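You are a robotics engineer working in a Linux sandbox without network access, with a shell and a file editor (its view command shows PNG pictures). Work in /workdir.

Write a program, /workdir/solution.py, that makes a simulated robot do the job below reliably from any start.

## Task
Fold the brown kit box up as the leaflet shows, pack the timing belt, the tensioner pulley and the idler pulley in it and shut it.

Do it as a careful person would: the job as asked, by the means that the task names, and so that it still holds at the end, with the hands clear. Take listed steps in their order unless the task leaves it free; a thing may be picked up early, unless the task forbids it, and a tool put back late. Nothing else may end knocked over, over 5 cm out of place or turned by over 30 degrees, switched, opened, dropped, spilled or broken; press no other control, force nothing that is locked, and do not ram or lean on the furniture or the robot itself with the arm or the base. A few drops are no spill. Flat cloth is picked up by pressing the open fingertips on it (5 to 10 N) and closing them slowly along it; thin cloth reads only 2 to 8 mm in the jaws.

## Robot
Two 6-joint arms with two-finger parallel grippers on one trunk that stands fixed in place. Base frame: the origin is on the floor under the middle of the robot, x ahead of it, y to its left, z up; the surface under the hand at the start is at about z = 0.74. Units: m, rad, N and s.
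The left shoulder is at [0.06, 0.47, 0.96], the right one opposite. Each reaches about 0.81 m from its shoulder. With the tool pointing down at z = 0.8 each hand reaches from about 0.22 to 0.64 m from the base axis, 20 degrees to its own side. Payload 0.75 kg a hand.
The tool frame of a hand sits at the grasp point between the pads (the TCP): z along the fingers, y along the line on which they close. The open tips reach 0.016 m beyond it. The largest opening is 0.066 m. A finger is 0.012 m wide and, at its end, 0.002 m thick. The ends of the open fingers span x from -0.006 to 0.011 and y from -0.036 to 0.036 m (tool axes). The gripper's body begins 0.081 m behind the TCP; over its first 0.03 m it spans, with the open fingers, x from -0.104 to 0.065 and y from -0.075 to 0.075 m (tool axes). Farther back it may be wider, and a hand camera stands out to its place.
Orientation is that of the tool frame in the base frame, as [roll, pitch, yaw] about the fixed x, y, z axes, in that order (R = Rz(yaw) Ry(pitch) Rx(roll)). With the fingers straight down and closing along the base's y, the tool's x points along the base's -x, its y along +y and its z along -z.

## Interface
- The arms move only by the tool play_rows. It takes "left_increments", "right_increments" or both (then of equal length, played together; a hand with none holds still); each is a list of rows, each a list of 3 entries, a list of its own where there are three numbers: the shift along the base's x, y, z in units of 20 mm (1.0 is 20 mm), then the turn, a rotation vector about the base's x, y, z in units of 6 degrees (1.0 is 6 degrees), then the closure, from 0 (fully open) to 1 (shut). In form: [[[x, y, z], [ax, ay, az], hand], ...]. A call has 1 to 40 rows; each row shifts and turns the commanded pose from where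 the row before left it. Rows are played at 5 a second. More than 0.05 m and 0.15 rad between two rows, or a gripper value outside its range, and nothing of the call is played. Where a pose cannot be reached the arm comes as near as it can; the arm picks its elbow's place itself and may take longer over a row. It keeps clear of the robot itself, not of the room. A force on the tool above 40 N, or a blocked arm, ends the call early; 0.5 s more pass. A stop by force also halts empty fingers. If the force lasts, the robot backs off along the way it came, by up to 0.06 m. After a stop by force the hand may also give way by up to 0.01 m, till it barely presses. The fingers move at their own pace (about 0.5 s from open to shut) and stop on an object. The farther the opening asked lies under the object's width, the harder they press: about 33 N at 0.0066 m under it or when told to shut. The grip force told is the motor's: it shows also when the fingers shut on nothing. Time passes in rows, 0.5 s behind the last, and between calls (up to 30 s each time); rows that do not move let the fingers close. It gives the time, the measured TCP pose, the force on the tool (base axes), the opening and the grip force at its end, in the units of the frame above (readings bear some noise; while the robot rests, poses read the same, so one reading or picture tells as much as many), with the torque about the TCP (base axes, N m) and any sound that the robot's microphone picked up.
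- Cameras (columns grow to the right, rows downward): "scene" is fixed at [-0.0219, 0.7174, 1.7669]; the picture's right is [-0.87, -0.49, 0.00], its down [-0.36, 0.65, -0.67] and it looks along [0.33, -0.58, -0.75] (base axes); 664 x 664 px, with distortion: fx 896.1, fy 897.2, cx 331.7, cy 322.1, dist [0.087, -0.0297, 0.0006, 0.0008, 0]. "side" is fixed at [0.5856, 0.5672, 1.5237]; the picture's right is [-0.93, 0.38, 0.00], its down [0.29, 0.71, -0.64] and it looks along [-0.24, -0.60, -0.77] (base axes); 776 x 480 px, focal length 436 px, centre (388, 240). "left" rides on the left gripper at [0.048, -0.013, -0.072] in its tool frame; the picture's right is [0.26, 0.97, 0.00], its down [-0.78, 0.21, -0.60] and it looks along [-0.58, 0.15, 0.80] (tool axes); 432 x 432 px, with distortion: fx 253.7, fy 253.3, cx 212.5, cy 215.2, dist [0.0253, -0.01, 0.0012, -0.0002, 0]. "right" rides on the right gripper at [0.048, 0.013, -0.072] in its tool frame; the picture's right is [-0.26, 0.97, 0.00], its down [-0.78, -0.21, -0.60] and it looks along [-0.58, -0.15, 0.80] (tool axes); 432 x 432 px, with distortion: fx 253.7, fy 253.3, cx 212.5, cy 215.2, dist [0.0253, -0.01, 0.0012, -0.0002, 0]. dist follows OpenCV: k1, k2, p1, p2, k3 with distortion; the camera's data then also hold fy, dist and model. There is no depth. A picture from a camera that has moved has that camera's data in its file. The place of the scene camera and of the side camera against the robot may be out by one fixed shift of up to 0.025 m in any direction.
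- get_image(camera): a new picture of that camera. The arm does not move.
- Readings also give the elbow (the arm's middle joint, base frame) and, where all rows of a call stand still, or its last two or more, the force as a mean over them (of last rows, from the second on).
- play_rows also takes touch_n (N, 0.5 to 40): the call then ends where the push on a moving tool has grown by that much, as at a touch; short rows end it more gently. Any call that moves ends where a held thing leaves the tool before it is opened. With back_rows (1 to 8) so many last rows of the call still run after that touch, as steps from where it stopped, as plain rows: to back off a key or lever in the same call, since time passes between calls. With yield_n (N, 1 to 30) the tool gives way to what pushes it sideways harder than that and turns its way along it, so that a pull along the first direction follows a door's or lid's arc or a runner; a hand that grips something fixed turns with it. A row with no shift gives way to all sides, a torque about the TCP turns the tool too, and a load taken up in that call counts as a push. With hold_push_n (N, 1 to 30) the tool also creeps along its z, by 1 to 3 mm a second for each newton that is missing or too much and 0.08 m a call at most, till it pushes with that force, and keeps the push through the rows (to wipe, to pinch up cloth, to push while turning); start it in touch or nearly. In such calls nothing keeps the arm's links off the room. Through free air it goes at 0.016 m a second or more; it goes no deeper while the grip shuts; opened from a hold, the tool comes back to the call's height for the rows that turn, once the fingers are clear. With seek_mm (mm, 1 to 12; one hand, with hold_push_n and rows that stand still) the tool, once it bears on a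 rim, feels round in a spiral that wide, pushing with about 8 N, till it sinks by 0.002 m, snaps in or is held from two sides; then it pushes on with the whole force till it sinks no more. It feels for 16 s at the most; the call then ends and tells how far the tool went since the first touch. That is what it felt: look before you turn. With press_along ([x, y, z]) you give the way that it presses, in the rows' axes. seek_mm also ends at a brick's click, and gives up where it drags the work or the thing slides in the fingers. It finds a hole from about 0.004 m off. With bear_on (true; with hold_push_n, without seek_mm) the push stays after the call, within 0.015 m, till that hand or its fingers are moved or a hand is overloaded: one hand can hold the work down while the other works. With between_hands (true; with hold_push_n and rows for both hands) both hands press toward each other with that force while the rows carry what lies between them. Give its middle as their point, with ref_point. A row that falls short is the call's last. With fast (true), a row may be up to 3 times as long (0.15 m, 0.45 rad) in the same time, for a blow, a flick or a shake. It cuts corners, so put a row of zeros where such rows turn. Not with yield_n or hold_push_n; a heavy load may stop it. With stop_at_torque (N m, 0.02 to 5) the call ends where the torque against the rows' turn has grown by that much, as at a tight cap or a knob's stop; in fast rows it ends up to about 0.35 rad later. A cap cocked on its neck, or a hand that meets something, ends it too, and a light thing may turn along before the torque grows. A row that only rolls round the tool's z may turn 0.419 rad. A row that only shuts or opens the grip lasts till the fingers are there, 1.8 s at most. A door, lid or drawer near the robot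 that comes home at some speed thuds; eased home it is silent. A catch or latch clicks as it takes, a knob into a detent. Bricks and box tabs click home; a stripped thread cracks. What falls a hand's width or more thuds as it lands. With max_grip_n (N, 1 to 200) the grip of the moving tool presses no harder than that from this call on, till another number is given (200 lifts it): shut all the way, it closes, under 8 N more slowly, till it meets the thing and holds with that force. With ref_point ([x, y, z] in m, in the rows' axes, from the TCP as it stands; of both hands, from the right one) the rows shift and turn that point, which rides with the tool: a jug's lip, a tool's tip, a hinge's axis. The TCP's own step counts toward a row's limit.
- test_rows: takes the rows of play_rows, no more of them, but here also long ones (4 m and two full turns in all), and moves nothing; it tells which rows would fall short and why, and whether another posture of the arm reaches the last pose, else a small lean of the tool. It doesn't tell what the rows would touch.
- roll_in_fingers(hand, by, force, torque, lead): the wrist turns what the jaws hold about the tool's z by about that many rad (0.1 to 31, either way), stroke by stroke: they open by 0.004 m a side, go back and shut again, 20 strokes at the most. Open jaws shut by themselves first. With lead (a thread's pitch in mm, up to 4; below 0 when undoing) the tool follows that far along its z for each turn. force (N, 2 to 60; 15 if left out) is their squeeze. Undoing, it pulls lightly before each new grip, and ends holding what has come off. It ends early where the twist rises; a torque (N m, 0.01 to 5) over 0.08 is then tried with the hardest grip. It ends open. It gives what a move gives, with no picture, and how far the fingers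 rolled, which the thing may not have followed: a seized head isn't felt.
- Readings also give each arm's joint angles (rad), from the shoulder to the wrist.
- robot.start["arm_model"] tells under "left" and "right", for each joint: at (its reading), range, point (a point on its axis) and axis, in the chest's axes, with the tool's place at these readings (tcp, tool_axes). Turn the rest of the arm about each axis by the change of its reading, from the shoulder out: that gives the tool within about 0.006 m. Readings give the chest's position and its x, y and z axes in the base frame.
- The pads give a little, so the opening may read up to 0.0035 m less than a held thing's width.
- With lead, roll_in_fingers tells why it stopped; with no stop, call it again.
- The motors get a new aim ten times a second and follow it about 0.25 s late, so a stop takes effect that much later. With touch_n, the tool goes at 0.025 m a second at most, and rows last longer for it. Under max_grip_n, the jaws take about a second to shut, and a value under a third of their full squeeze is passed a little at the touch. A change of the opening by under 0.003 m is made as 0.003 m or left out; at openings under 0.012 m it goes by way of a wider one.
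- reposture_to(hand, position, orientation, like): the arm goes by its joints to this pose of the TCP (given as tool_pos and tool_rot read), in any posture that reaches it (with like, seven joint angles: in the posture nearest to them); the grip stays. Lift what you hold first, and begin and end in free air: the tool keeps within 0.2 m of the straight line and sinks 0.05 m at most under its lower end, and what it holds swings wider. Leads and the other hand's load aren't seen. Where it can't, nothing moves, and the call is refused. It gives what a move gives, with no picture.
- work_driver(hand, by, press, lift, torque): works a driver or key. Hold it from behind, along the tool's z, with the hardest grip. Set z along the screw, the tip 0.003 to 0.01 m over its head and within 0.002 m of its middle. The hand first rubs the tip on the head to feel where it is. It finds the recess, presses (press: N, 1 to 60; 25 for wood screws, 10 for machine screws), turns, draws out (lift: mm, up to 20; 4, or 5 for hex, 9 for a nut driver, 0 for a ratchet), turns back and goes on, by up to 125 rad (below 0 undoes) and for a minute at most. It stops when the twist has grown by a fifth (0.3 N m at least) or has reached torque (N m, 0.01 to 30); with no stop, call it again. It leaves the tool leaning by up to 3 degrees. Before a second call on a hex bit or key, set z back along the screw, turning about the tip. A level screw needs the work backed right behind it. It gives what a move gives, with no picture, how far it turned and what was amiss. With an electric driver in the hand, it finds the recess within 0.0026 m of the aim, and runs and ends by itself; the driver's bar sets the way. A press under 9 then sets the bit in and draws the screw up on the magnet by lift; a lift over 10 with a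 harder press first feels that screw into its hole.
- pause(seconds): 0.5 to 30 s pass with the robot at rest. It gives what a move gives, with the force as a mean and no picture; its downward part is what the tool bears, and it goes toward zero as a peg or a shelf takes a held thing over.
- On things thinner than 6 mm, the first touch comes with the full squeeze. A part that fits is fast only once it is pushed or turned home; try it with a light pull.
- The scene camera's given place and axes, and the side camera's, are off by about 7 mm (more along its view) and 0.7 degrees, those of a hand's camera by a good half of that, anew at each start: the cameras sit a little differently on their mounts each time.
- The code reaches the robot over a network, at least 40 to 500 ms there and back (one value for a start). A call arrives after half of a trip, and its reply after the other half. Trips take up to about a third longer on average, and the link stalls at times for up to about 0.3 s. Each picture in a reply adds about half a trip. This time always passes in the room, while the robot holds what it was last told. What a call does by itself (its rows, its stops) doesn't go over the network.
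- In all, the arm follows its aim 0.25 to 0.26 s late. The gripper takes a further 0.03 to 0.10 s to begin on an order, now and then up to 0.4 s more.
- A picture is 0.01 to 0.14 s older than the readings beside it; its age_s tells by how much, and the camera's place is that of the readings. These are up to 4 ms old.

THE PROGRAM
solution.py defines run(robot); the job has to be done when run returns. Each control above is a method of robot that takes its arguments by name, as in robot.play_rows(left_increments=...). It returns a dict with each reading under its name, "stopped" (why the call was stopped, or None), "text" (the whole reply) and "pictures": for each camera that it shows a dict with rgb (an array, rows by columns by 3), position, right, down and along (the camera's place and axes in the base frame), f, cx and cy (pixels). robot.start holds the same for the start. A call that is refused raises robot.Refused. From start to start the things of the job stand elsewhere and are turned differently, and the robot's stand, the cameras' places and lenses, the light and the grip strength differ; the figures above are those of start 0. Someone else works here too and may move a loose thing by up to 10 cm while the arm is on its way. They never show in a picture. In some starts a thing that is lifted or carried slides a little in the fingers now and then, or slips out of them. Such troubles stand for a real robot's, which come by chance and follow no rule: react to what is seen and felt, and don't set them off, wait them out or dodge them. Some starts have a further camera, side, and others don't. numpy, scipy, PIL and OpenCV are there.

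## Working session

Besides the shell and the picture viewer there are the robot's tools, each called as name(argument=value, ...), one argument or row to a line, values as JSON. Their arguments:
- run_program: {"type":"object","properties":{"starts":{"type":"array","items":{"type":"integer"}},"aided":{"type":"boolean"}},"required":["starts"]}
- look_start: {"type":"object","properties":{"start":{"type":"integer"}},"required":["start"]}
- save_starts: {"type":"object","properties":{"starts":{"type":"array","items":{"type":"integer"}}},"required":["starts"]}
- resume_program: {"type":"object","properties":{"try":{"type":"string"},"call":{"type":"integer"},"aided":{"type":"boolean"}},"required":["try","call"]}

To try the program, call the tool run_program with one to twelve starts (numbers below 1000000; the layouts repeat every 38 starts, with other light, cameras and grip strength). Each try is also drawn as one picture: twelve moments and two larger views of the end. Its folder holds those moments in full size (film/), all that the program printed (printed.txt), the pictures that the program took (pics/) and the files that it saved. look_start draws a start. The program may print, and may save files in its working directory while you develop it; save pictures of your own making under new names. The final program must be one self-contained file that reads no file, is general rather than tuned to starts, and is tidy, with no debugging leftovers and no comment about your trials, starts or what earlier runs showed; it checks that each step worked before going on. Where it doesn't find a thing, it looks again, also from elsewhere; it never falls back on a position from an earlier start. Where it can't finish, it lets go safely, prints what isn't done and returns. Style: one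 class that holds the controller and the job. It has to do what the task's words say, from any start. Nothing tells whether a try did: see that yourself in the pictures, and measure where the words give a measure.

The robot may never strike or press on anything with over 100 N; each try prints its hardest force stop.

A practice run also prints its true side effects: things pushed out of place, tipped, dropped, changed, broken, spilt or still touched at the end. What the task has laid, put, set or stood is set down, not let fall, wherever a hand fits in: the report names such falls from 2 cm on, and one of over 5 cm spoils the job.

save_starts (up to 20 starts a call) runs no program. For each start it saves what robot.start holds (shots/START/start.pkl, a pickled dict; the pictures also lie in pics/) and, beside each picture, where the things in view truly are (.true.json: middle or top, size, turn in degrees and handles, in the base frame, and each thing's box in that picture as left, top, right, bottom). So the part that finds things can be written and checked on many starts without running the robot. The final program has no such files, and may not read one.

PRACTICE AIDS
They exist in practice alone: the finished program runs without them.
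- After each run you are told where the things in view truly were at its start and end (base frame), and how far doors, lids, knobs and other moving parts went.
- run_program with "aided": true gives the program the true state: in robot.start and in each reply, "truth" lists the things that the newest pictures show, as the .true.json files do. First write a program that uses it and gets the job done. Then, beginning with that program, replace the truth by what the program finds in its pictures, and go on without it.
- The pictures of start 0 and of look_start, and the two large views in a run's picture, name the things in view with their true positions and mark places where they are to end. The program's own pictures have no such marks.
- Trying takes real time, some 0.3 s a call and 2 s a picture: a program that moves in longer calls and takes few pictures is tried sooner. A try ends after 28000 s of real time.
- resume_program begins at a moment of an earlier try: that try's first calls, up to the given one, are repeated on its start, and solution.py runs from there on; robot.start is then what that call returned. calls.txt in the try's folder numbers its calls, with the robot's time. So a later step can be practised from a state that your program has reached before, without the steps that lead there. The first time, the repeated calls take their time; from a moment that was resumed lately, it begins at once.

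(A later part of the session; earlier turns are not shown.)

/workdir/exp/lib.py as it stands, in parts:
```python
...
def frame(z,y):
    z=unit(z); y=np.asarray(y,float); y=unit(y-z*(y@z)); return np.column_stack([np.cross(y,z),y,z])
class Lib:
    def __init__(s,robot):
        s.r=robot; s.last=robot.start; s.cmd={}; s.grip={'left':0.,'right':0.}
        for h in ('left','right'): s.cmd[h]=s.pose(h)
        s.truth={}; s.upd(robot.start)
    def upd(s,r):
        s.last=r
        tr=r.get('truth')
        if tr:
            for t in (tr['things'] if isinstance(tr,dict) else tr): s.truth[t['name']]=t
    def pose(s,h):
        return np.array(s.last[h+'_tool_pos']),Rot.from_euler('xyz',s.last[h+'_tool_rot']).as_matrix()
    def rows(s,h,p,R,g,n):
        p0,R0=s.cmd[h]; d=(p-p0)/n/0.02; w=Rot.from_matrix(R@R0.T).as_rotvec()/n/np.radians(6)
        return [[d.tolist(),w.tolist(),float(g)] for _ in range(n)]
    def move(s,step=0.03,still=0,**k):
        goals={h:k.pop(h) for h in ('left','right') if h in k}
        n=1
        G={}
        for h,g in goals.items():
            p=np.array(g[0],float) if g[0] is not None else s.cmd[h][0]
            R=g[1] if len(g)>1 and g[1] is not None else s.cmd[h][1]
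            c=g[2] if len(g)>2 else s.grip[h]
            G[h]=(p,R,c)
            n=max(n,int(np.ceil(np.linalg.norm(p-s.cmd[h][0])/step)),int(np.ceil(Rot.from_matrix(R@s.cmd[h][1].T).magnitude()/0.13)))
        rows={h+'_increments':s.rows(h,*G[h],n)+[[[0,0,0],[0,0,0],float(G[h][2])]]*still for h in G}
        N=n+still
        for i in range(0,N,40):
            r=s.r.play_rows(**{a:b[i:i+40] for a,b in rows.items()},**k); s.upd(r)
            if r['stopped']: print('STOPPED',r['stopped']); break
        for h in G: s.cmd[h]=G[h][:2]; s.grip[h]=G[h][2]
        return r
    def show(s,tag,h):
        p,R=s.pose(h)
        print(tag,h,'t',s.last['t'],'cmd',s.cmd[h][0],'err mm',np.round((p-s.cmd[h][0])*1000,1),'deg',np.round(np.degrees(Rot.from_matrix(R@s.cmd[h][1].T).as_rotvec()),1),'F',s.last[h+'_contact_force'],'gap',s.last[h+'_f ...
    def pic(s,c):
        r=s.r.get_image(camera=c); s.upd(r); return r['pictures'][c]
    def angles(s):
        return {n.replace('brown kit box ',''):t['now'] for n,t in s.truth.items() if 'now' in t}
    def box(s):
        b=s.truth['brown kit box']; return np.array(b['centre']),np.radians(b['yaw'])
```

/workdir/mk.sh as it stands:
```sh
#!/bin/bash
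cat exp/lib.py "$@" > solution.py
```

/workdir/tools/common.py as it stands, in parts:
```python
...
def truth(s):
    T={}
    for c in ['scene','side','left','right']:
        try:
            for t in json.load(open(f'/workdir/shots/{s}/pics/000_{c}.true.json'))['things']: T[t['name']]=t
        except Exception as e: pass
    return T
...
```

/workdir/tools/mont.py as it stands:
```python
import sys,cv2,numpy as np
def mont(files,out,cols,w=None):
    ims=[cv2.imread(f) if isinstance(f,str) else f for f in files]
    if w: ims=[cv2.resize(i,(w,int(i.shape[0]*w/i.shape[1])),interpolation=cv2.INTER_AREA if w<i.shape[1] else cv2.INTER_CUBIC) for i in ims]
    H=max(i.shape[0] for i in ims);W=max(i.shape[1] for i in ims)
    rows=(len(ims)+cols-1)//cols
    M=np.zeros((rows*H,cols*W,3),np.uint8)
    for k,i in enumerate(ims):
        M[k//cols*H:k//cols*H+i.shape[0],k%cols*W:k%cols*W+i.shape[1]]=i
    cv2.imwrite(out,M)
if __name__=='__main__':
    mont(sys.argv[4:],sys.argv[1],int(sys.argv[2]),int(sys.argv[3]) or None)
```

```bash
cd /workdir; ls -R runs/003_start1; head -c 2500 runs/003_start1/printed.txt; head -5 runs/003_start1/calls.txt; python3 tools/mont.py v/a.png 3 648 runs/003_start1/pics/*_{left,right}.png
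```

```text
runs/003_start1:
calls.txt
film
film.png
pics
printed.txt
solution.py

runs/003_start1/film:
00_0s.png
01_0s.png
02_6s.png
03_6s.png
04_11s.png
05_11s.png
06_17s.png
07_17s.png
08_20s.png
09_20s.png
10_21s.png
11_21s.png

runs/003_start1/pics:
000_left.json
000_left.png
000_right.json
000_right.png
000_scene.json
000_scene.png
000_side.json
000_side.png
019_right.json
019_right.png
020_left.json
020_left.png
023_right.json
023_right.png
024_left.json
024_left.png
026_right.json
026_right.png
027_left.json
027_left.png
028_scene.json
028_scene.png
<class 'list'> ['Refused', 'start']
t: 2.2
left_tool_pos: [0.3485, 0.1989, 0.9492]
left_tool_rot: [3.141, -0.007, -3.14]
left_contact_force: [3.9, -4.9, -0.5]
left_ft_torque: [0.04, 0.01, 0.03]
left_finger_gap: 0.0661
left_grip_force: 0.1
left_joint angles: [0.752, 0.182, 0.0, 1.714, 0.005, 1.251, 0.752]
left_elbow: [0.142, 0.3928, 1.244]
right_tool_pos: [0.3521, -0.2016, 0.9538]
right_tool_rot: [3.138, 0.005, -3.142]
right_contact_force: [0.2, -0.2, 2.6]
right_ft_torque: [-0.01, 0.02, 0.04]
right_finger_gap: 0.0661
right_grip_force: 0.1
right_joint angles: [0.744, 0.171, 0.0, 1.71, 0.0, 1.253, 0.744]
right_elbow: [0.1412, -0.396, 1.245]
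left joints allow a turn about the tool's z of: [3.665, -2.269]
right joints allow a turn about the tool's z of: [2.269, -3.665]
chest position: [0.0, -0.0, 0.96]
chest axes: [[1.0, 0.0, 0.0], [0.0, 1.0, 0.0], [0.0, 0.0, 1.0]]
dict_keys(['stopped', 'text', 't', 'left_tool_pos', 'left_tool_rot', 'left_contact_force', 'left_ft_torque', 'left_finger_gap', 'left_grip_force', 'left_joint angles', 'left_elbow', 'right_tool_pos', 'right_tool_rot', 'right_contact_force', 'right_ft_torque', 'right_finger_gap', 'right_grip_force', 'right_joint angles', 'right_elbow', "left joints allow a turn about the tool's z of", "right joints allow a turn about the tool's z of", 'chest position', 'chest axes', 'truth', 'pictures']) dict_keys([]) 1.2285575866699219
a left t 2.2 cmd [0.35 0.2  0.95] err mm [-1.5 -1.1 -0.8] deg [0.  0.4 0.1] F [3.9, -4.9, -0.5] gap 0.0661
a right t 2.2 cmd [ 0.35 -0.2   0.95] err mm [ 2.1 -1.6  3.8] deg [ 0.2 -0.3 -0. ] F [0.2, -0.2, 2.6] gap 0.0661
still left t 3.0 cmd [0.35 0.2  0.95] err mm [-1.7 -1.2 -0.6] deg [-0.2  0.2  0.1] F [3.3, -4.6, 0.6] gap 0.0661
still right t 3.0 cmd [ 0.35 -0.2   0.95] err mm [ 1.9 -1.6  3.4] deg [ 0.2 -0.3 -0. ] F [-0.2, -0.3, 1.4] gap 0.0661
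still left t 3.9 cmd [0.35 0.2  0.95] err mm [-1.7 -1.1 -0.6] deg [-0.2  0.2  0.1] F [3.3, -4.8, 0.1] gap 0.0661
still right t 3.9 cmd [ 0.35 -0.2   0.95] err mm [ 1.9 -1.6  3.3] deg [ 0.2 -0.3 -0. ] F [-0.8, -1.0, 2.1] gap 0.0661
still left t 4.8 cmd [0.35 0.2  0.95] err mm [-1.8 -1.  -0.6] deg [-0.2  0.2  0.1] F [4.3, -4.8, 0.2] gap 0.0661
still right t 4.8 cmd [ 0.35 -0.2   0.95] err mm [ 1.8 -1.4  3.1] deg [ 0.2 -0.3 -0. ] F [0.2, -1.0, 1.1] gap 0.0661
[0.02, 0, 0] right t 5.6 cmd [ 0.37 -0.2   0.95] err mm [-4.  -0.7 -0.3] deg [-0.2  0.2  0. ] F [-4.1, -3.9, 0.4] gap 0.0661
[-0.02, 0, 0] right t 6.5 cmd [ 0.35 -0.2   0.95] err mm [ 3.4 -11 2.2 s play_rows
2 3.0 s play_rows
3 3.9 s play_rows
4 4.8 s play_rows
5 5.6 s play_rows
```

View /workdir/v/a.png

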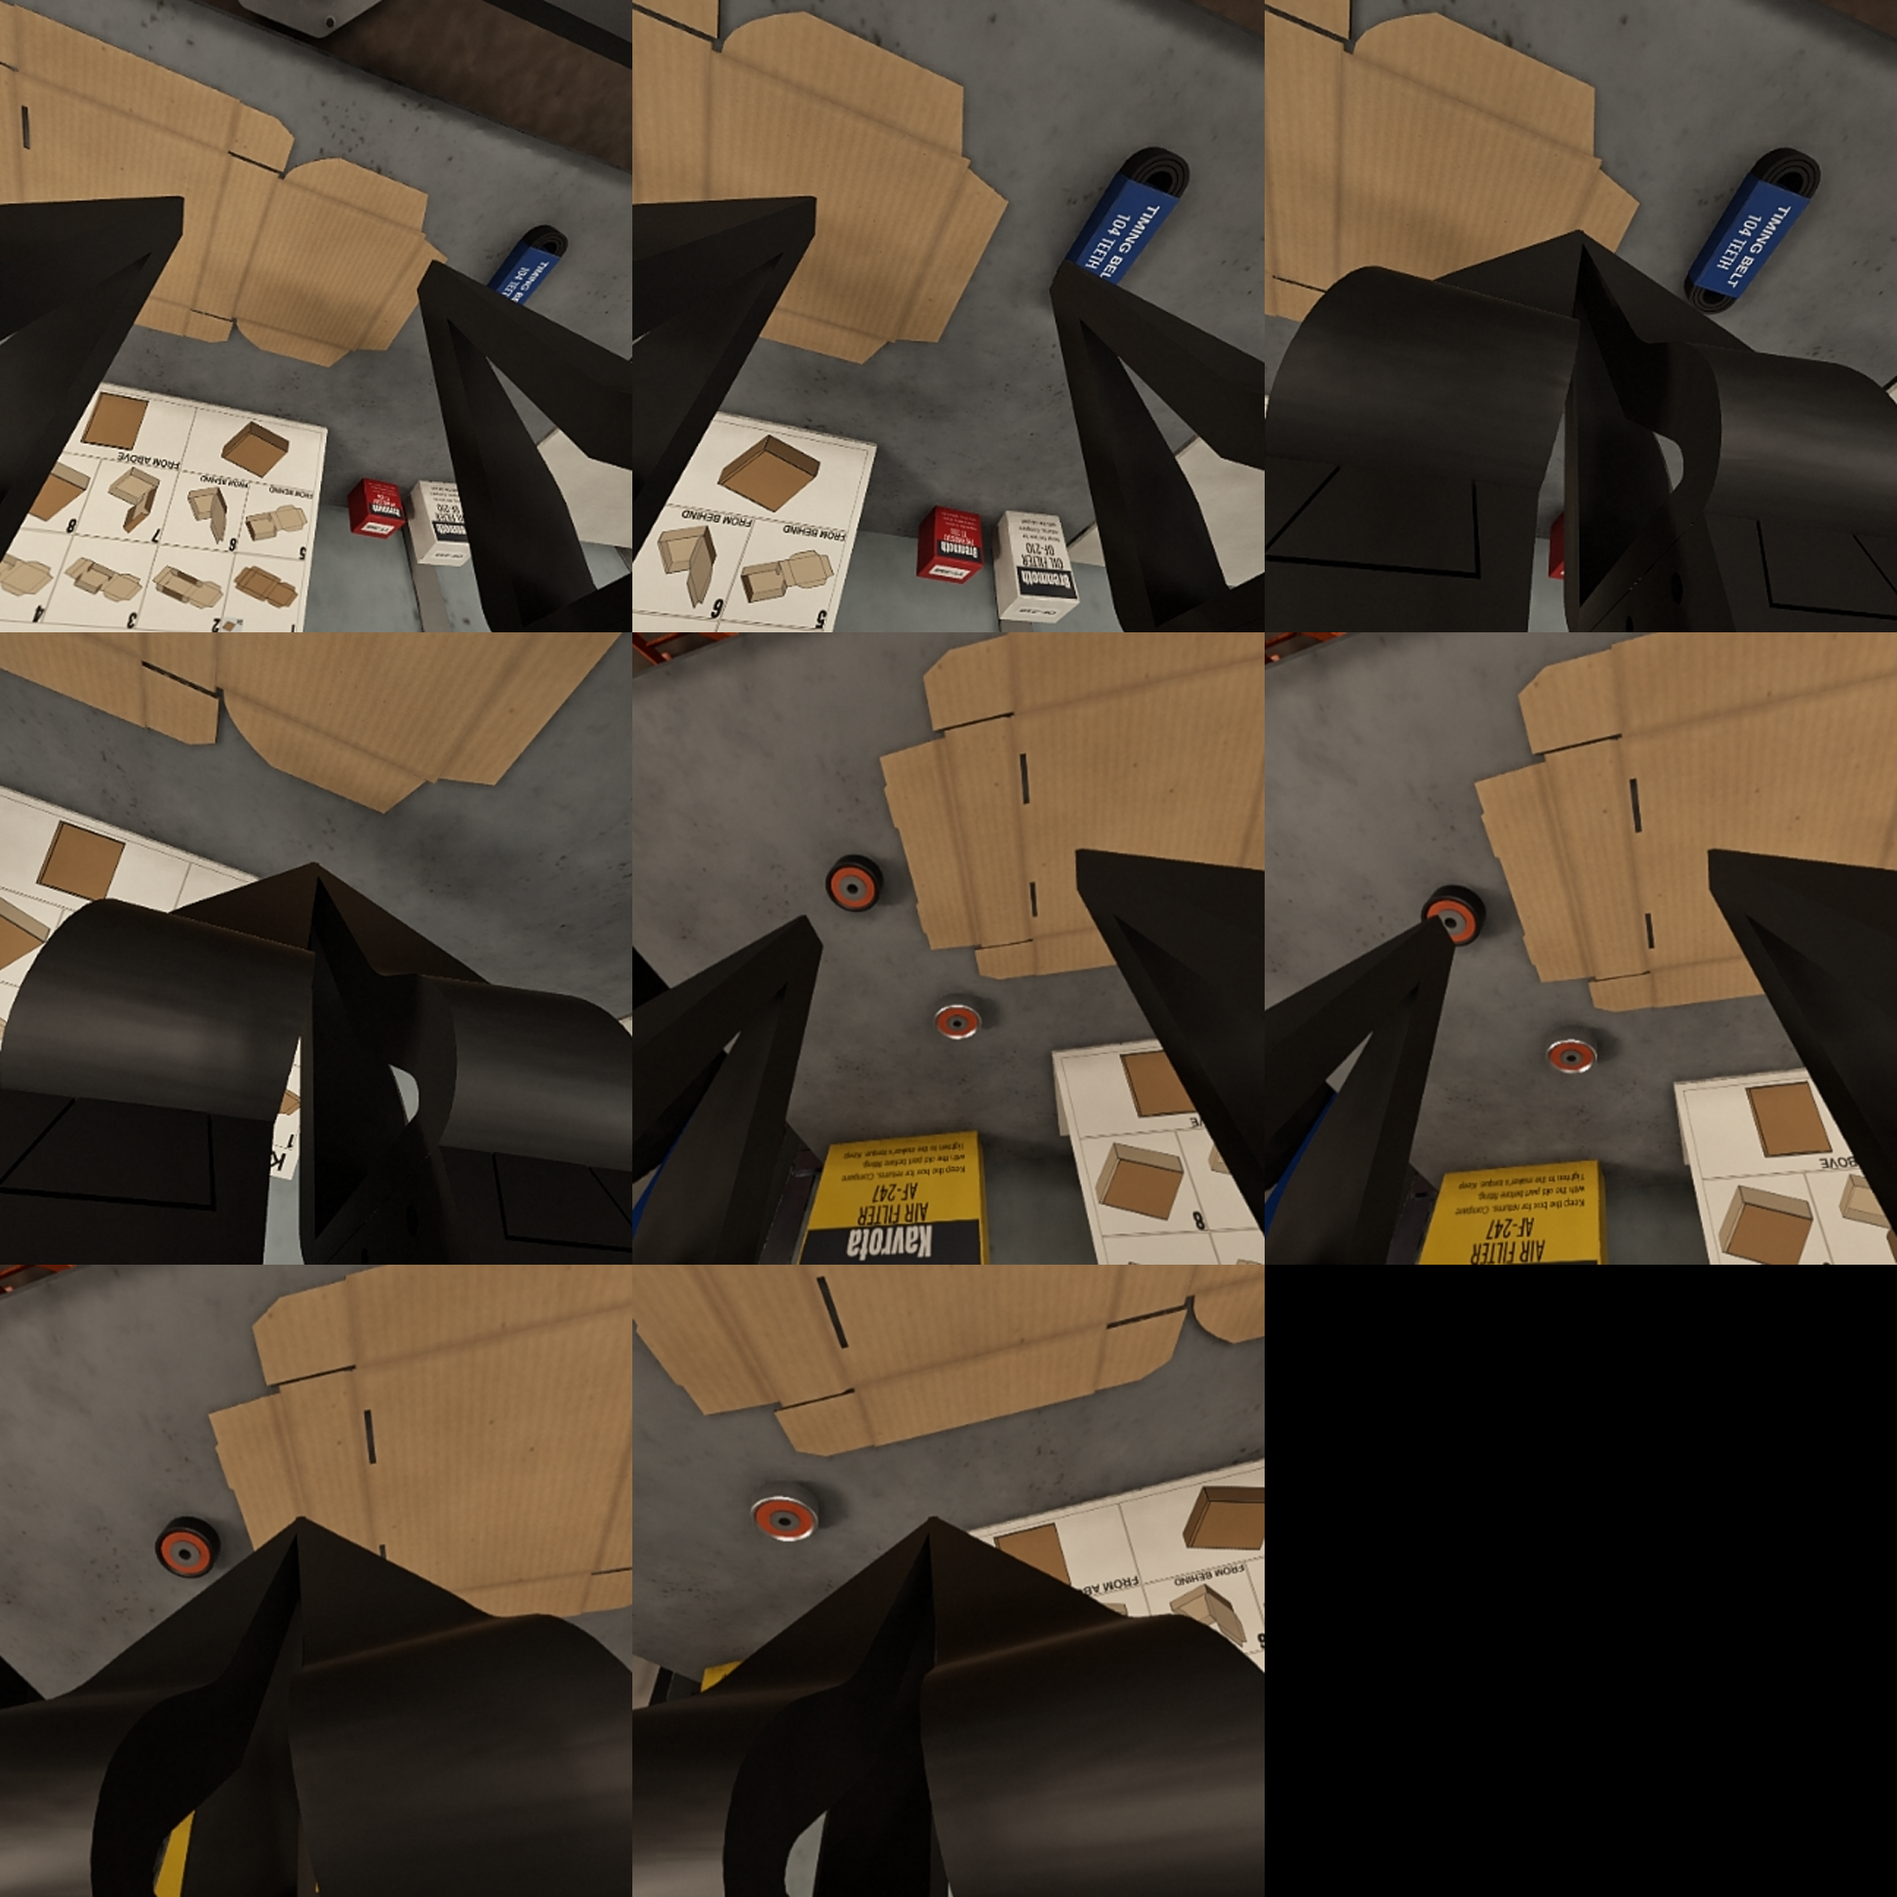

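```bash
cd /workdir; cat > exp/e2.py <<'E'
def run(robot):
    s=Lib(robot)
    c,yaw=s.box(); B=Rot.from_euler('z',yaw).as_matrix()
    W=lambda u,v,z: np.array([c[0],c[1],0.74])+B@np.array([u,v,z])
    RL=frame([0.25,-0.45,-1],B@[0,1,0])
    a=np.radians(30)
    RR=frame(B@[np.sin(a),0,-np.cos(a)],B@[-1,0,0])
    tipL=np.array([0.0,0,0.016]); tipR=np.array([0,0.033,0.016])
    def L(p): return (p-RL@tipL,RL,1)
    def Rr(p,R=RR): return (p-R@tipR,R,0)
    s.move(left=L(W(0,0.08,0.06)),right=Rr(W(-0.16,-0.05,0.06)))
    for z in (0.02,0.01,0,-0.01,-0.02,-0.03):
        s.move(left=L(W(0,0.08,z)),right=Rr(W(-0.16,-0.05,max(z,-0.012))))
        print(z,'L tip',s.pose('left')[0]+s.pose('left')[1]@tipL,s.last['left_contact_force'],'R tip',s.pose('right')[0]+s.pose('right')[1]@tipR,s.last['right_contact_force'])
    s.pic('right'); s.pic('side'); s.pic('scene')
    def rep(tag):
        p=B.T@(s.pose('right')[0]+s.pose('right')[1]@tipR-W(0,0,0))
        A=s.angles()
        print(tag,'tip',np.round(p*1000,1),s.last['right_contact_force'],'side',A['left side'],A['left front ear'],A['left back ear'],s.truth['brown kit box']['centre'],s.truth['brown kit box']['yaw'],s.truth['brown kit box']['tilt'])
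    for u in (-0.15,-0.145,-0.14,-0.135,-0.13):
        s.move(right=Rr(W(u,-0.05,-0.008))); rep(u)
    s.pic('right'); rep('pic')
    for u,z in ((-0.13,0),(-0.13,0.008),(-0.128,0.016),(-0.12,0.024),(-0.11,0.03),(-0.095,0.034)):
        s.move(right=Rr(W(u,-0.05,z))); rep((u,z))
    s.pic('right');s.pic('scene'); rep('pic')
    for u,z in ((-0.11,0.03),(-0.13,0.025),(-0.16,0.025)):
        s.move(right=Rr(W(u,-0.05,z))); rep((u,z))
    s.pic('scene'); rep('pic')
E
./mk.sh exp/e2.py
```

```text
(no output)
```

run_program(
  starts=[1],
  aided=true,
)

```text
start 1: the program crashed; ended at 14 s after 16 calls; force stops 1, the hardest at 40 N; side effects: kit box is still touched; picture: runs/004_start1/film.png
truly, at the start (base frame, m): brown kit box middle [0.435, -0.091, 0.741], turned -3.0 degrees; timing belt middle [0.381, 0.353, 0.751], turned -1.0 degrees; brown kit box inside top [0.435, -0.089, 0.743], turned -3.0 degrees; tensioner pulley middle [0.606, -0.284, 0.751], turned -124.0 degrees; idler pulley middle [0.423, -0.333, 0.751], turned -152.0 degrees; brown kit box left front ear middle [0.308, -0.201, 0.741], turned to -0.0 degrees (shut 90.0, open 0.0); brown kit box wall top middle [0.427, -0.234, 0.741], turned to -0.0 degrees (shut 90.0, open 0.0); brown kit box front wall middle [0.428, -0.207, 0.741], turned to -0.0 degrees (shut 90.0, open 0.0); brown kit box inner wall middle [0.425, -0.261, 0.741], turned to 0.0 degrees (shut 90.0, open 0.0); brown kit box left side middle [0.315, -0.084, 0.741], turned to 0.0 degrees (shut 90.0, open 0.0); brown kit box left back ear middle [0.322, 0.031, 0.741], turned to 0.0 degrees (shut 90.0, open 0.0); brown kit box right front ear middle [0.549, -0.216, 0.741], turned to -0.0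 degrees (shut 90.0, open 0.0); brown kit box left lid wing middle [0.339, 0.145, 0.741], turned to 0.0 degrees (shut 90.0, open 0.0); brown kit box right side middle [0.556, -0.098, 0.741], turned to 0.0 degrees (shut 90.0, open 0.0); brown kit box back wall middle [0.442, 0.024, 0.741], turned to -0.0 degrees (shut 90.0, open 0.0); brown kit box lid middle [0.449, 0.135, 0.741], turned to 0.0 degrees (shut 90.0, open 0.0)
truly, at the end (base frame, m): brown kit box middle [0.447, -0.104, 0.741], turned -3.0 degrees; timing belt middle [0.381, 0.353, 0.751], turned -1.0 degrees; brown kit box inside top [0.447, -0.102, 0.743], turned -3.0 degrees; tensioner pulley middle [0.606, -0.284, 0.751], turned -124.0 degrees; idler pulley middle [0.423, -0.333, 0.751], turned -152.0 degrees; brown kit box back wall middle [0.453, 0.012, 0.741], turned to 0.0 degrees (shut 90.0, open 0.0); brown kit box left side middle [0.326, -0.097, 0.742], turned to 0.0 degrees (shut 90.0, open 0.0); brown kit box left front ear middle [0.32, -0.214, 0.742], turned to -0.0 degrees (shut 90.0, open 0.0); brown kit box left back ear middle [0.333, 0.018, 0.742], turned to 0.0 degrees (shut 90.0, open 0.0); brown kit box right back ear middle [0.573, 0.005, 0.742], turned to 0.0 degrees (shut 90.0, open 0.0); brown kit box lid middle [0.459, 0.122, 0.742], turned to -0.0 degrees (shut 90.0, open 0.0); brown kit box front wall middle [0.44, -0.219, 0.742], turned to 0.0 degrees (shut 90.0, open 0.0); brown kit box right side middle [0.567, -0.11, 0.742], turned to 0.0 degrees (shut 90.0, open 0.0); brown kit box left lid wing middle [0.349, 0.132, 0.742], turned to 0.0 degrees (shut 90.0, open 0.0); brown kit box wall top middle [0.439, -0.247, 0.742], turned to 0.0 degrees (shut 90.0, open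 0.0); brown kit box right lid wing middle [0.57, 0.119, 0.742], turned to 0.0 degrees (shut 90.0, open 0.0)
truly, parts that move: brown kit box left front ear turns from 90 (shut) to 0 (open) degrees: -0 at the start, -0 to -0 on the way, -0 at the end; brown kit box wall top turns from 90 (shut) to 0 (open) degrees: -0 at the start, -0 to -0 on the way, 0 at the end; brown kit box front wall turns from 90 (shut) to 0 (open) degrees: -0 at the start, -0 to -0 on the way, 0 at the end; brown kit box inner wall turns from 90 (shut) to 0 (open) degrees: 0 at the start, 0 to 0 on the way, -0 at the end; brown kit box left side turns from 90 (shut) to 0 (open) degrees: 0 at the start, 0 to 0 on the way, 0 at the end; brown kit box left back ear turns from 90 (shut) to 0 (open) degrees: 0 at the start, 0 to 0 on the way, 0 at the end; brown kit box right front ear turns from 90 (shut) to 0 (open) degrees: -0 at the start, -0 to -0 on the way, -0 at the end; brown kit box left lid wing turns from 90 (shut) to 0 (open) degrees: 0 at the start, 0 to 0 on the way, 0 at the end
0.02 L tip [ 0.4339 -0.0085  0.762 ] [-0.4, 0.2, 0.9] R tip [ 0.2757 -0.1346  0.7656] [1.1, 0.9, 3.2]
0.01 L tip [ 0.4341 -0.0084  0.752 ] [0.0, -1.0, 1.8] R tip [ 0.2757 -0.1352  0.7539] [0.4, -0.2, 2.4]
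0 L tip [ 0.4341 -0.0084  0.7455] [-4.6, 3.9, 6.5] R tip [ 0.2757 -0.1356  0.7438] [0.6, -0.1, 1.8]
-0.01 L tip [ 0.4376 -0.012   0.7453] [-6.2, 7.0, 13.9] R tip [ 0.2756 -0.1356  0.7389] [-4.5, -5.5, 15.2]
-0.02 L tip [ 0.441  -0.0164  0.7452] [-7.0, 7.1, 19.0] R tip [ 0.2755 -0.1356  0.7387] [-5.8, -7.6, 20.4]
-0.03 L tip [ 0.444  -0.0191  0.7451] [-8.4, 9.8, 24.9] R tip [ 0.2756 -0.1356  0.7386] [-5.6, -8.3, 19.6]
-0.15 tip [-156.5  -52.9   -1. ] [-8.4, -7.9, 15.5] side 0.0 -0.0 0.0 [0.446, -0.103, 0.741] -3.0 0
-0.145 tip [-156.3  -52.9   -0.7] [-11.7, -9.8, 18.2] side 0.0 -0.0 0.0 [0.446, -0.103, 0.741] -3.0 0
-0.14 tip [-156.1  -52.8   -0.8] [-16.9, -13.6, 22.8] side 0.0 -0.0 0.0 [0.446, -0.103, 0.741] -3.0 0
-0.135 tip [-155.7  -52.7   -0.7] [-20.6, -15.8, 27.8] side 0.0 -0.0 0.0 [0.446, -0.103, 0.741] -3.0 0
STOPPED stopped in row 1 (right hand): the force on the tool passed its limit at 40 N (the readings are from after the stop); the commanded pose is now the measured one
-0.13 tip [-155.6  -51.9   -0.6] [0.6, 1.6, 0.3] side 0.0 -0.0 0.0 [0.447, -0.104, 0.741] -3.0 0
Traceback (most recent call last):
  File "solution.py", line 71, in run
    s.pic('right'); rep('pic')
                    ~~~^^^^^^^
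  File "solution.py", line 66, in rep
    p=B.T@(s.pose('right')[0]+s.pose('right')[1]@tipR-W(0,0,0))
           ~~~~~~^^^^^^^^^
  File "solution.py", line 20, in pose
    return np.array(s.last[h+'_tool_pos']),Rot.from_euler('xyz',s.last[h+'_tool_rot']).as_matrix()
                    ~~~~~~^^^^^^^^^^^^^^^
KeyError: 'right_tool_pos'
```

```bash
cd /workdir; cat > exp/kin.py <<'E'
SHOULDER={'left':np.array([0.06,0.47,0.96]),'right':np.array([0.06,-0.47,0.96])}
SIGN={'left':np.array([-1,1,1,-1,1,-1.]),'right':np.ones(6)}
L1,A1,L2,L3=0.3059,0.1974,0.300,0.1997
def Rz(a): c,s=np.cos(a),np.sin(a); return np.array([[c,-s,0],[s,c,0],[0,0,1.]])
def Ry(a): c,s=np.cos(a),np.sin(a); return np.array([[c,0,s],[0,1,0],[-s,0,c]])
def Rx(a): c,s=np.cos(a),np.sin(a); return np.array([[1,0,0],[0,c,-s],[0,s,c]])
def fk(h,q):
    """q in unsigned convention; returns p,R,J"""
    o=SHOULDER[h]; R1=Rz(q[0]); e=o+R1@Ry(q[1]+A1)[:,2]*L1
    R3=R1@Ry(q[1]+q[2]); w=e+R3[:,2]*L2; R4=R3@Rz(q[3]); R=R4@Ry(q[4])@Rz(q[5]); p=w+R[:,2]*L3
    ax=[R1[:,2],R1[:,1],R1[:,1],R3[:,2],R4[:,1],R[:,2]]; pt=[o,o,e,w,w,w]
    J=np.array([np.r_[np.cross(a,p-b),a] for a,b in zip(ax,pt)]).T
    return p,R,J
def ik(h,p,R):
    w=p-R[:,2]*L3-SHOULDER[h]; q0=np.arctan2(w[1],w[0]); r=np.hypot(w[0],w[1]); d=np.hypot(r,w[2])
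    c=(d*d-L1*L1-L2*L2)/(2*L1*L2)
    if abs(c)>1: return None
    b=np.arccos(c); a=np.arctan2(r,w[2])-np.arctan2(L2*np.sin(b),L1+L2*np.cos(b))
    M=(Rz(q0)@Ry(a+b)).T@R
    return np.array([q0,a-A1,b+A1,np.arctan2(M[1,2],M[0,2]),np.arccos(np.clip(M[2,2],-1,1)),np.arctan2(M[2,1],-M[2,0])])
E
python3 - <<'E'
import re
s=open('/workdir/exp/lib.py').read()
s=s.replace("s.last=r\n        tr","s.last={**s.last,**r}; LOG.append(({h:(c[0].copy(),c[1].copy()) for h,c in s.cmd.items()},{k:v for k,v in r.items() if k not in('text',)}))\n        tr")
s=s.replace("class Lib:","LOG=[]\ndef savelog():\n    import pickle; pickle.dump(LOG,open('log.pkl','wb'))\nclass Lib:")
s=s.replace("""            r=s.r.play_rows(**{a:b[i:i+40] for a,b in rows.items()},**k); s.upd(r)
            if r['stopped']: print('STOPPED',r['stopped']); break
        for h in G: s.cmd[h]=G[h][:2]; s.grip[h]=G[h][2]
""","""            r=s.r.play_rows(**{a:b[i:i+40] for a,b in rows.items()},**k)
            for h in G: s.cmd[h]=G[h][:2]; s.grip[h]=G[h][2]
            s.upd(r)
            if r['stopped']:
                print('STOPPED',r['stopped'])
                for h in G: s.cmd[h]=s.pose(h)
                break
""")
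open('/workdir/exp/lib.py','w').write(s)
E
cat > mk.sh <<'E'
#!/bin/bash
cat exp/lib.py exp/kin.py "$@" > solution.py
E
cat > exp/e3.py <<'E'
def run(robot):
    s=Lib(robot); rng=np.random.default_rng(0)
    c,yaw=s.box()
    for h,o,sg in (('right','left',-1),('left','right',1)):
        s.move(**{o:([0.3,-sg*0.4,1.0],frame([0,0,-1],[0,1,0]),0)})
        if h=='right': s.move(right=([0.3,-0.3,1.0],frame([0,0,-1],[0,1,0]),0)); s.pic('scene')
        k=0
        while k<12:
            p=np.array([rng.uniform(0.33,0.48),c[1]+rng.uniform(-0.12,0.2),rng.uniform(0.8,0.9)])
            az=rng.uniform(-1.2,1.2)-sg*0.7
            R=frame([rng.uniform(-0.3,0.6),-sg*rng.uniform(0,0.8),-1],[-np.sin(az),np.cos(az),0])
            q=ik(h,p,R)
            if q is None or q[2]<0.6 or q[4]<0.3 or q[4]>1.9: continue
            k+=1
            s.move(**{h:(p,R,0)},still=1); s.pic(h)
            if k%4==0:
                s.move(**{h:(p+[0.02,0,0.02],R,0)},still=1); s.move(**{h:(p,R,0)},still=1); s.pic(h)
        s.move(**{h:([0.3,sg*0.4,1.0],frame([0,0,-1],[0,1,0]),0)})
    savelog()
E
./mk.sh exp/e3.py
```

```text
(no output)
```

run_program(
  starts=[4,13],
  aided=true,
)

```text
start 4: the program ran to its end; ended at 103 s after 72 calls; force stops 0; side effects: none; picture: runs/005_start4/film.png
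truly, at the start (base frame, m): brown kit box middle [0.396, -0.035, 0.741], turned -1.0 degrees; timing belt middle [0.674, 0.403, 0.751], turned -91.0 degrees; brown kit box inside top [0.396, -0.033, 0.743], turned -1.0 degrees; tensioner pulley middle [0.603, -0.294, 0.751], turned -123.0 degrees; idler pulley middle [0.453, -0.418, 0.751], turned -69.0 degrees; brown kit box inner wall middle [0.393, -0.205, 0.741], turned to 0.0 degrees (shut 90.0, open 0.0); brown kit box wall top middle [0.393, -0.178, 0.741], turned to -0.0 degrees (shut 90.0, open 0.0); brown kit box front wall middle [0.394, -0.151, 0.741], turned to -0.0 degrees (shut 90.0, open 0.0); brown kit box back wall middle [0.398, 0.081, 0.741], turned to -0.0 degrees (shut 90.0, open 0.0); brown kit box left front ear middle [0.273, -0.15, 0.741], turned to -0.0 degrees (shut 90.0, open 0.0); brown kit box left back ear middle [0.277, 0.082, 0.741], turned to 0.0 degrees (shut 90.0, open 0.0); brown kit box left side middle [0.275, -0.033, 0.741], turned to 0.0 degrees (shut 90.0, open 0.0); brown kit box lid middle [0.4, 0.191, 0.741], turned to 0.0 degrees (shut 90.0, open 0.0); brown kit box left lid wing middle [0.289, 0.196, 0.741], turned to 0.0 degrees (shut 90.0, open 0.0); brown kit box right front ear middle [0.514, -0.154, 0.741], turned to -0.0 degrees (shut 90.0, open 0.0); brown kit box right back ear middle [0.518, 0.078, 0.741], turned to 0.0 degrees (shut 90.0, open 0.0)
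truly, at the end (base frame, m): brown kit box middle [0.396, -0.035, 0.741], turned -1.0 degrees; timing belt middle [0.674, 0.403, 0.751], turned -91.0 degrees; brown kit box inside top [0.396, -0.033, 0.743], turned -1.0 degrees; tensioner pulley middle [0.603, -0.294, 0.751], turned -123.0 degrees; idler pulley middle [0.453, -0.418, 0.751], turned -69.0 degrees; brown kit box lid flap middle [0.401, 0.297, 0.741], turned to 0.0 degrees (shut 90.0, open 0.0); brown kit box left lid wing middle [0.289, 0.196, 0.741], turned to 0.0 degrees (shut 90.0, open 0.0); brown kit box inner wall middle [0.393, -0.205, 0.741], turned to 0.0 degrees (shut 90.0, open 0.0); brown kit box lid middle [0.4, 0.191, 0.741], turned to 0.0 degrees (shut 90.0, open 0.0); brown kit box wall top middle [0.393, -0.178, 0.741], turned to -0.0 degrees (shut 90.0, open 0.0); brown kit box left front ear middle [0.273, -0.15, 0.741], turned to -0.0 degrees (shut 90.0, open 0.0); brown kit box front wall middle [0.394, -0.151, 0.741], turned to -0.0 degrees (shut 90.0, open 0.0); brown kit box right lid wing middle [0.51, 0.193, 0.741], turned to 0.0 degrees (shut 90.0, open 0.0); brown kit box left back ear middle [0.277, 0.082, 0.741], turned to 0.0 degrees (shut 90.0, open 0.0); brown kit box right front ear middle [0.514, -0.154, 0.741], turned to -0.0 degrees (shut 90.0, open 0.0); brown kit box back wall middle [0.398, 0.081, 0.741], turned to -0.0 degrees (shut 90.0, open 0.0)
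truly, parts that move: brown kit box inner wall turns from 90 (shut) to 0 (open) degrees: 0 at the start, 0 to 0 on the way, 0 at the end; brown kit box wall top turns from 90 (shut) to 0 (open) degrees: -0 at the start, -0 to -0 on the way, -0 at the end; brown kit box front wall turns from 90 (shut) to 0 (open) degrees: -0 at the start, -0 to -0 on the way, -0 at the end; brown kit box back wall turns from 90 (shut) to 0 (open) degrees: -0 at the start, -0 to -0 on the way, -0 at the end; brown kit box left front ear turns from 90 (shut) to 0 (open) degrees: -0 at the start, -0 to -0 on the way, -0 at the end; brown kit box left back ear turns from 90 (shut) to 0 (open) degrees: 0 at the start, 0 to 0 on the way, 0 at the end; brown kit box left side turns from 90 (shut) to 0 (open) degrees: 0 at the start, 0 to 0 on the way, 0 at the end; brown kit box lid turns from 90 (shut) to 0 (open) degrees: 0 at the start, 0 to 0 on the way, 0 at the end

start 13: the program ran to its end; ended at 90 s after 72 calls; force stops 0; side effects: none; picture: runs/005_start13/film.png
truly, at the start (base frame, m): brown kit box middle [0.397, -0.019, 0.741], turned -2.0 degrees; timing belt middle [0.386, 0.394, 0.752], turned -81.0 degrees; brown kit box inside top [0.397, -0.017, 0.743], turned -2.0 degrees; tensioner pulley middle [0.565, -0.297, 0.751], turned 34.0 degrees; idler pulley middle [0.375, -0.354, 0.751], turned 100.0 degrees; brown kit box inner wall middle [0.392, -0.189, 0.741], turned to 0.0 degrees (shut 90.0, open 0.0); brown kit box wall top middle [0.392, -0.162, 0.741], turned to 0.0 degrees (shut 90.0, open 0.0); brown kit box front wall middle [0.393, -0.135, 0.741], turned to -0.0 degrees (shut 90.0, open 0.0); brown kit box left front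 ear middle [0.273, -0.133, 0.741], turned to 0.0 degrees (shut 90.0, open 0.0); brown kit box right front ear middle [0.514, -0.14, 0.741], turned to -0.0 degrees (shut 90.0, open 0.0); brown kit box back wall middle [0.4, 0.097, 0.741], turned to -0.0 degrees (shut 90.0, open 0.0); brown kit box left back ear middle [0.28, 0.1, 0.741], turned to 0.0 degrees (shut 90.0, open 0.0); brown kit box left side middle [0.276, -0.015, 0.741], turned to 0.0 degrees (shut 90.0, open 0.0); brown kit box lid middle [0.403, 0.207, 0.741], turned to -0.0 degrees (shut 90.0, open 0.0); brown kit box left lid wing middle [0.293, 0.214, 0.741], turned to 0.0 degrees (shut 90.0, open 0.0); brown kit box right side middle [0.517, -0.022, 0.741], turned to -0.0 degrees (shut 90.0, open 0.0)
truly, at the end (base frame, m): brown kit box middle [0.397, -0.019, 0.741], turned -2.0 degrees; timing belt middle [0.386, 0.394, 0.752], turned -81.0 degrees; brown kit box inside top [0.397, -0.017, 0.743], turned -2.0 degrees; tensioner pulley middle [0.565, -0.297, 0.751], turned 34.0 degrees; idler pulley middle [0.375, -0.354, 0.751], turned 100.0 degrees; brown kit box lid flap middle [0.406, 0.313, 0.741], turned to -0.0 degrees (shut 90.0, open 0.0); brown kit box left lid wing middle [0.293, 0.214, 0.741], turned to 0.0 degrees (shut 90.0, open 0.0); brown kit box lid middle [0.403, 0.207, 0.741], turned to -0.0 degrees (shut 90.0, open 0.0); brown kit box inner wall middle [0.392, -0.189, 0.741], turned to 0.0 degrees (shut 90.0, open 0.0); brown kit box wall top middle [0.392, -0.162, 0.741], turned to 0.0 degrees (shut 90.0, open 0.0); brown kit box left front ear middle [0.273, -0.133, 0.741], turned to 0.0 degrees (shut 90.0, open 0.0); brown kit box front wall middle [0.393, -0.135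, 0.741], turned to -0.0 degrees (shut 90.0, open 0.0); brown kit box right lid wing middle [0.514, 0.207, 0.741], turned to 0.0 degrees (shut 90.0, open 0.0); brown kit box left back ear middle [0.28, 0.1, 0.741], turned to 0.0 degrees (shut 90.0, open 0.0); brown kit box back wall middle [0.4, 0.097, 0.741], turned to -0.0 degrees (shut 90.0, open 0.0); brown kit box right front ear middle [0.514, -0.14, 0.741], turned to -0.0 degrees (shut 90.0, open 0.0)
truly, parts that move: brown kit box inner wall turns from 90 (shut) to 0 (open) degrees: 0 at the start, 0 to 0 on the way, 0 at the end; brown kit box wall top turns from 90 (shut) to 0 (open) degrees: 0 at the start, 0 to 0 on the way, 0 at the end; brown kit box front wall turns from 90 (shut) to 0 (open) degrees: -0 at the start, -0 to -0 on the way, -0 at the end; brown kit box left front ear turns from 90 (shut) to 0 (open) degrees: 0 at the start, 0 to 0 on the way, 0 at the end; brown kit box right front ear turns from 90 (shut) to 0 (open) degrees: -0 at the start, -0 to -0 on the way, -0 at the end; brown kit box back wall turns from 90 (shut) to 0 (open) degrees: -0 at the start, -0 to -0 on the way, -0 at the end; brown kit box left back ear turns from 90 (shut) to 0 (open) degrees: 0 at the start, 0 to 0 on the way, 0 at the end; brown kit box left side turns from 90 (shut) to 0 (open) degrees: 0 at the start, 0 to 0 on the way, 0 at the end
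```

```bash
cd /workdir; ls runs/005_start4; cat > tools/armfit.py <<'E'
import sys,pickle,numpy as np
exec(open('exp/lib.py').read()); exec(open('exp/kin.py').read())
for run in sys.argv[1:]:
    L=pickle.load(open(f'runs/{run}/log.pkl','rb'))
    for h in ('left','right'):
        D=[];T=[];E=[];DQ=[];prev=None
        for cmd,r in L:
            if h+'_tool_pos' not in r: continue
            q=np.array(r[h+'_joint angles'])[[0,1,3,4,5,6]]*SIGN[h]
            p,R,J=fk(h,q); pm=np.array(r[h+'_tool_pos']);Rm=Rot.from_euler('xyz',r[h+'_tool_rot']).as_matrix()
            E.append(np.r_[(p-pm)*1000,np.degrees(Rot.from_matrix(R@Rm.T).as_rotvec())])
            qc=ik(h,*cmd[h]); qm=ik(h,pm,Rm)
            if prev is not None and np.abs(qc-prev).max()>0.01:
                D.append(qm-qc); T.append(J.T@np.r_[r[h+'_contact_force'],r[h+'_ft_torque']]); DQ.append(qc-prev)
            prev=qc
        D=np.array(D);T=np.array(T);DQ=np.array(DQ)
        print(run,h,'fk err',np.round(np.mean(E,0),2),np.round(np.std(E,0),2))
        for j in range(6):
            A=np.c_[D[:,j],np.ones(len(D))]; k=np.linalg.lstsq(A,T[:,j],rcond=None)[0]
            m=np.abs(DQ[:,j])>0.03
            f=np.linalg.lstsq(np.c_[np.sign(DQ[m,j]),np.ones(m.sum())],D[m,j],rcond=None)[0]
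            print('  j',j,'kp %.1f off %.2f res %.2f'%(k[0],k[1],np.std(T[:,j]-A@k)),' lag mrad %.1f off %.1f res %.1f'%(f[0]*1e3,f[1]*1e3,1e3*np.std(D[m,j]-f[0]*np.sign(DQ[m,j]))))
E
python3 tools/armfit.py 005_start4 005_start13
```

```text
calls.txt
film
film.png
log.pkl
pics
printed.txt
solution.pyTraceback (most recent call last):
  File "/workdir/tools/armfit.py", line 13, in <module>
    if prev is not None and np.abs(qc-prev).max()>0.01:
                                   ~~^~~~~
TypeError: unsupported operand type(s) for -: 'NoneType' and 'float'
```

```bash
cd /workdir; sed -i 's/qm=ik(h,pm,Rm)/qm=ik(h,pm,Rm)\n            if qc is None or qm is None: continue/' tools/armfit.py; python3 tools/armfit.py 005_start4 005_start13
```

```text
005_start4 left fk err [ 0.24 -0.15 -0.13  0.02  0.04 -0.06] [0.28 0.27 0.43 0.05 0.07 0.07]
  j 0 kp -3.2 off 0.01 res 0.53  lag mrad -3.9 off 5.6 res 3.7
  j 1 kp -10.8 off 0.47 res 0.60  lag mrad -9.3 off 2.7 res 14.3
  j 2 kp 43.5 off -0.10 res 1.53  lag mrad -11.0 off 6.0 res 19.9
  j 3 kp 1.4 off -0.04 res 0.15  lag mrad -6.2 off -15.2 res 12.5
  j 4 kp -16.5 off 0.27 res 1.30  lag mrad -6.1 off 8.7 res 19.6
  j 5 kp 0.0 off -0.01 res 0.06  lag mrad 0.8 off 14.9 res 13.5
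005_start4 right fk err [ 0.25  0.2  -0.1  -0.01  0.04  0.04] [0.28 0.21 0.35 0.05 0.05 0.06]
  j 0 kp 8.1 off 0.11 res 0.55  lag mrad -1.6 off -0.4 res 6.3
  j 1 kp 11.0 off 0.22 res 0.61  lag mrad -7.9 off 11.0 res 13.4
  j 2 kp 42.9 off 0.20 res 1.51  lag mrad -5.0 off 2.2 res 18.8
  j 3 kp 1.1 off 0.06 res 0.12  lag mrad 4.4 off 4.8 res 20.4
  j 4 kp -18.7 off 0.35 res 1.25  lag mrad 4.2 off 5.4 res 13.9
  j 5 kp -0.2 off 0.01 res 0.06  lag mrad 4.4 off -3.6 res 16.6
005_start13 left fk err [ 0.27 -0.14 -0.09  0.02  0.03 -0.04] [0.24 0.2  0.35 0.04 0.07 0.05]
  j 0 kp 3.8 off 0.06 res 0.43  lag mrad -3.5 off 5.7 res 3.9
  j 1 kp 1.2 off 0.35 res 0.61  lag mrad -13.8 off -2.3 res 8.0
  j 2 kp 54.2 off -0.24 res 1.26  lag mrad -14.0 off 10.9 res 17.2
  j 3 kp -0.1 off -0.01 res 0.17  lag mrad 4.9 off -23.4 res 16.9
  j 4 kp -30.7 off 0.46 res 1.06  lag mrad -4.7 off 6.0 res 19.7
  j 5 kp 0.1 off 0.00 res 0.03  lag mrad 2.4 off 24.4 res 17.9
005_start13 right fk err [ 0.22  0.14  0.01 -0.01  0.06  0.02] [0.28 0.25 0.46 0.04 0.07 0.06]
  j 0 kp 20.3 off -0.09 res 0.38  lag mrad 0.0 off -1.1 res 5.4
  j 1 kp 8.2 off 0.26 res 0.48  lag mrad -12.5 off 5.3 res 11.0
  j 2 kp 69.1 off -0.45 res 1.23  lag mrad -9.2 off 9.9 res 10.9
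  j 3 kp 0.0 off -0.02 res 0.11  lag mrad 0.8 off 6.8 res 18.8
  j 4 kp -28.8 off 0.10 res 1.08  lag mrad 3.7 off 0.8 res 12.9
  j 5 kp -0.3 off -0.01 res 0.05  lag mrad 4.5 off -8.5 res 16.7
```

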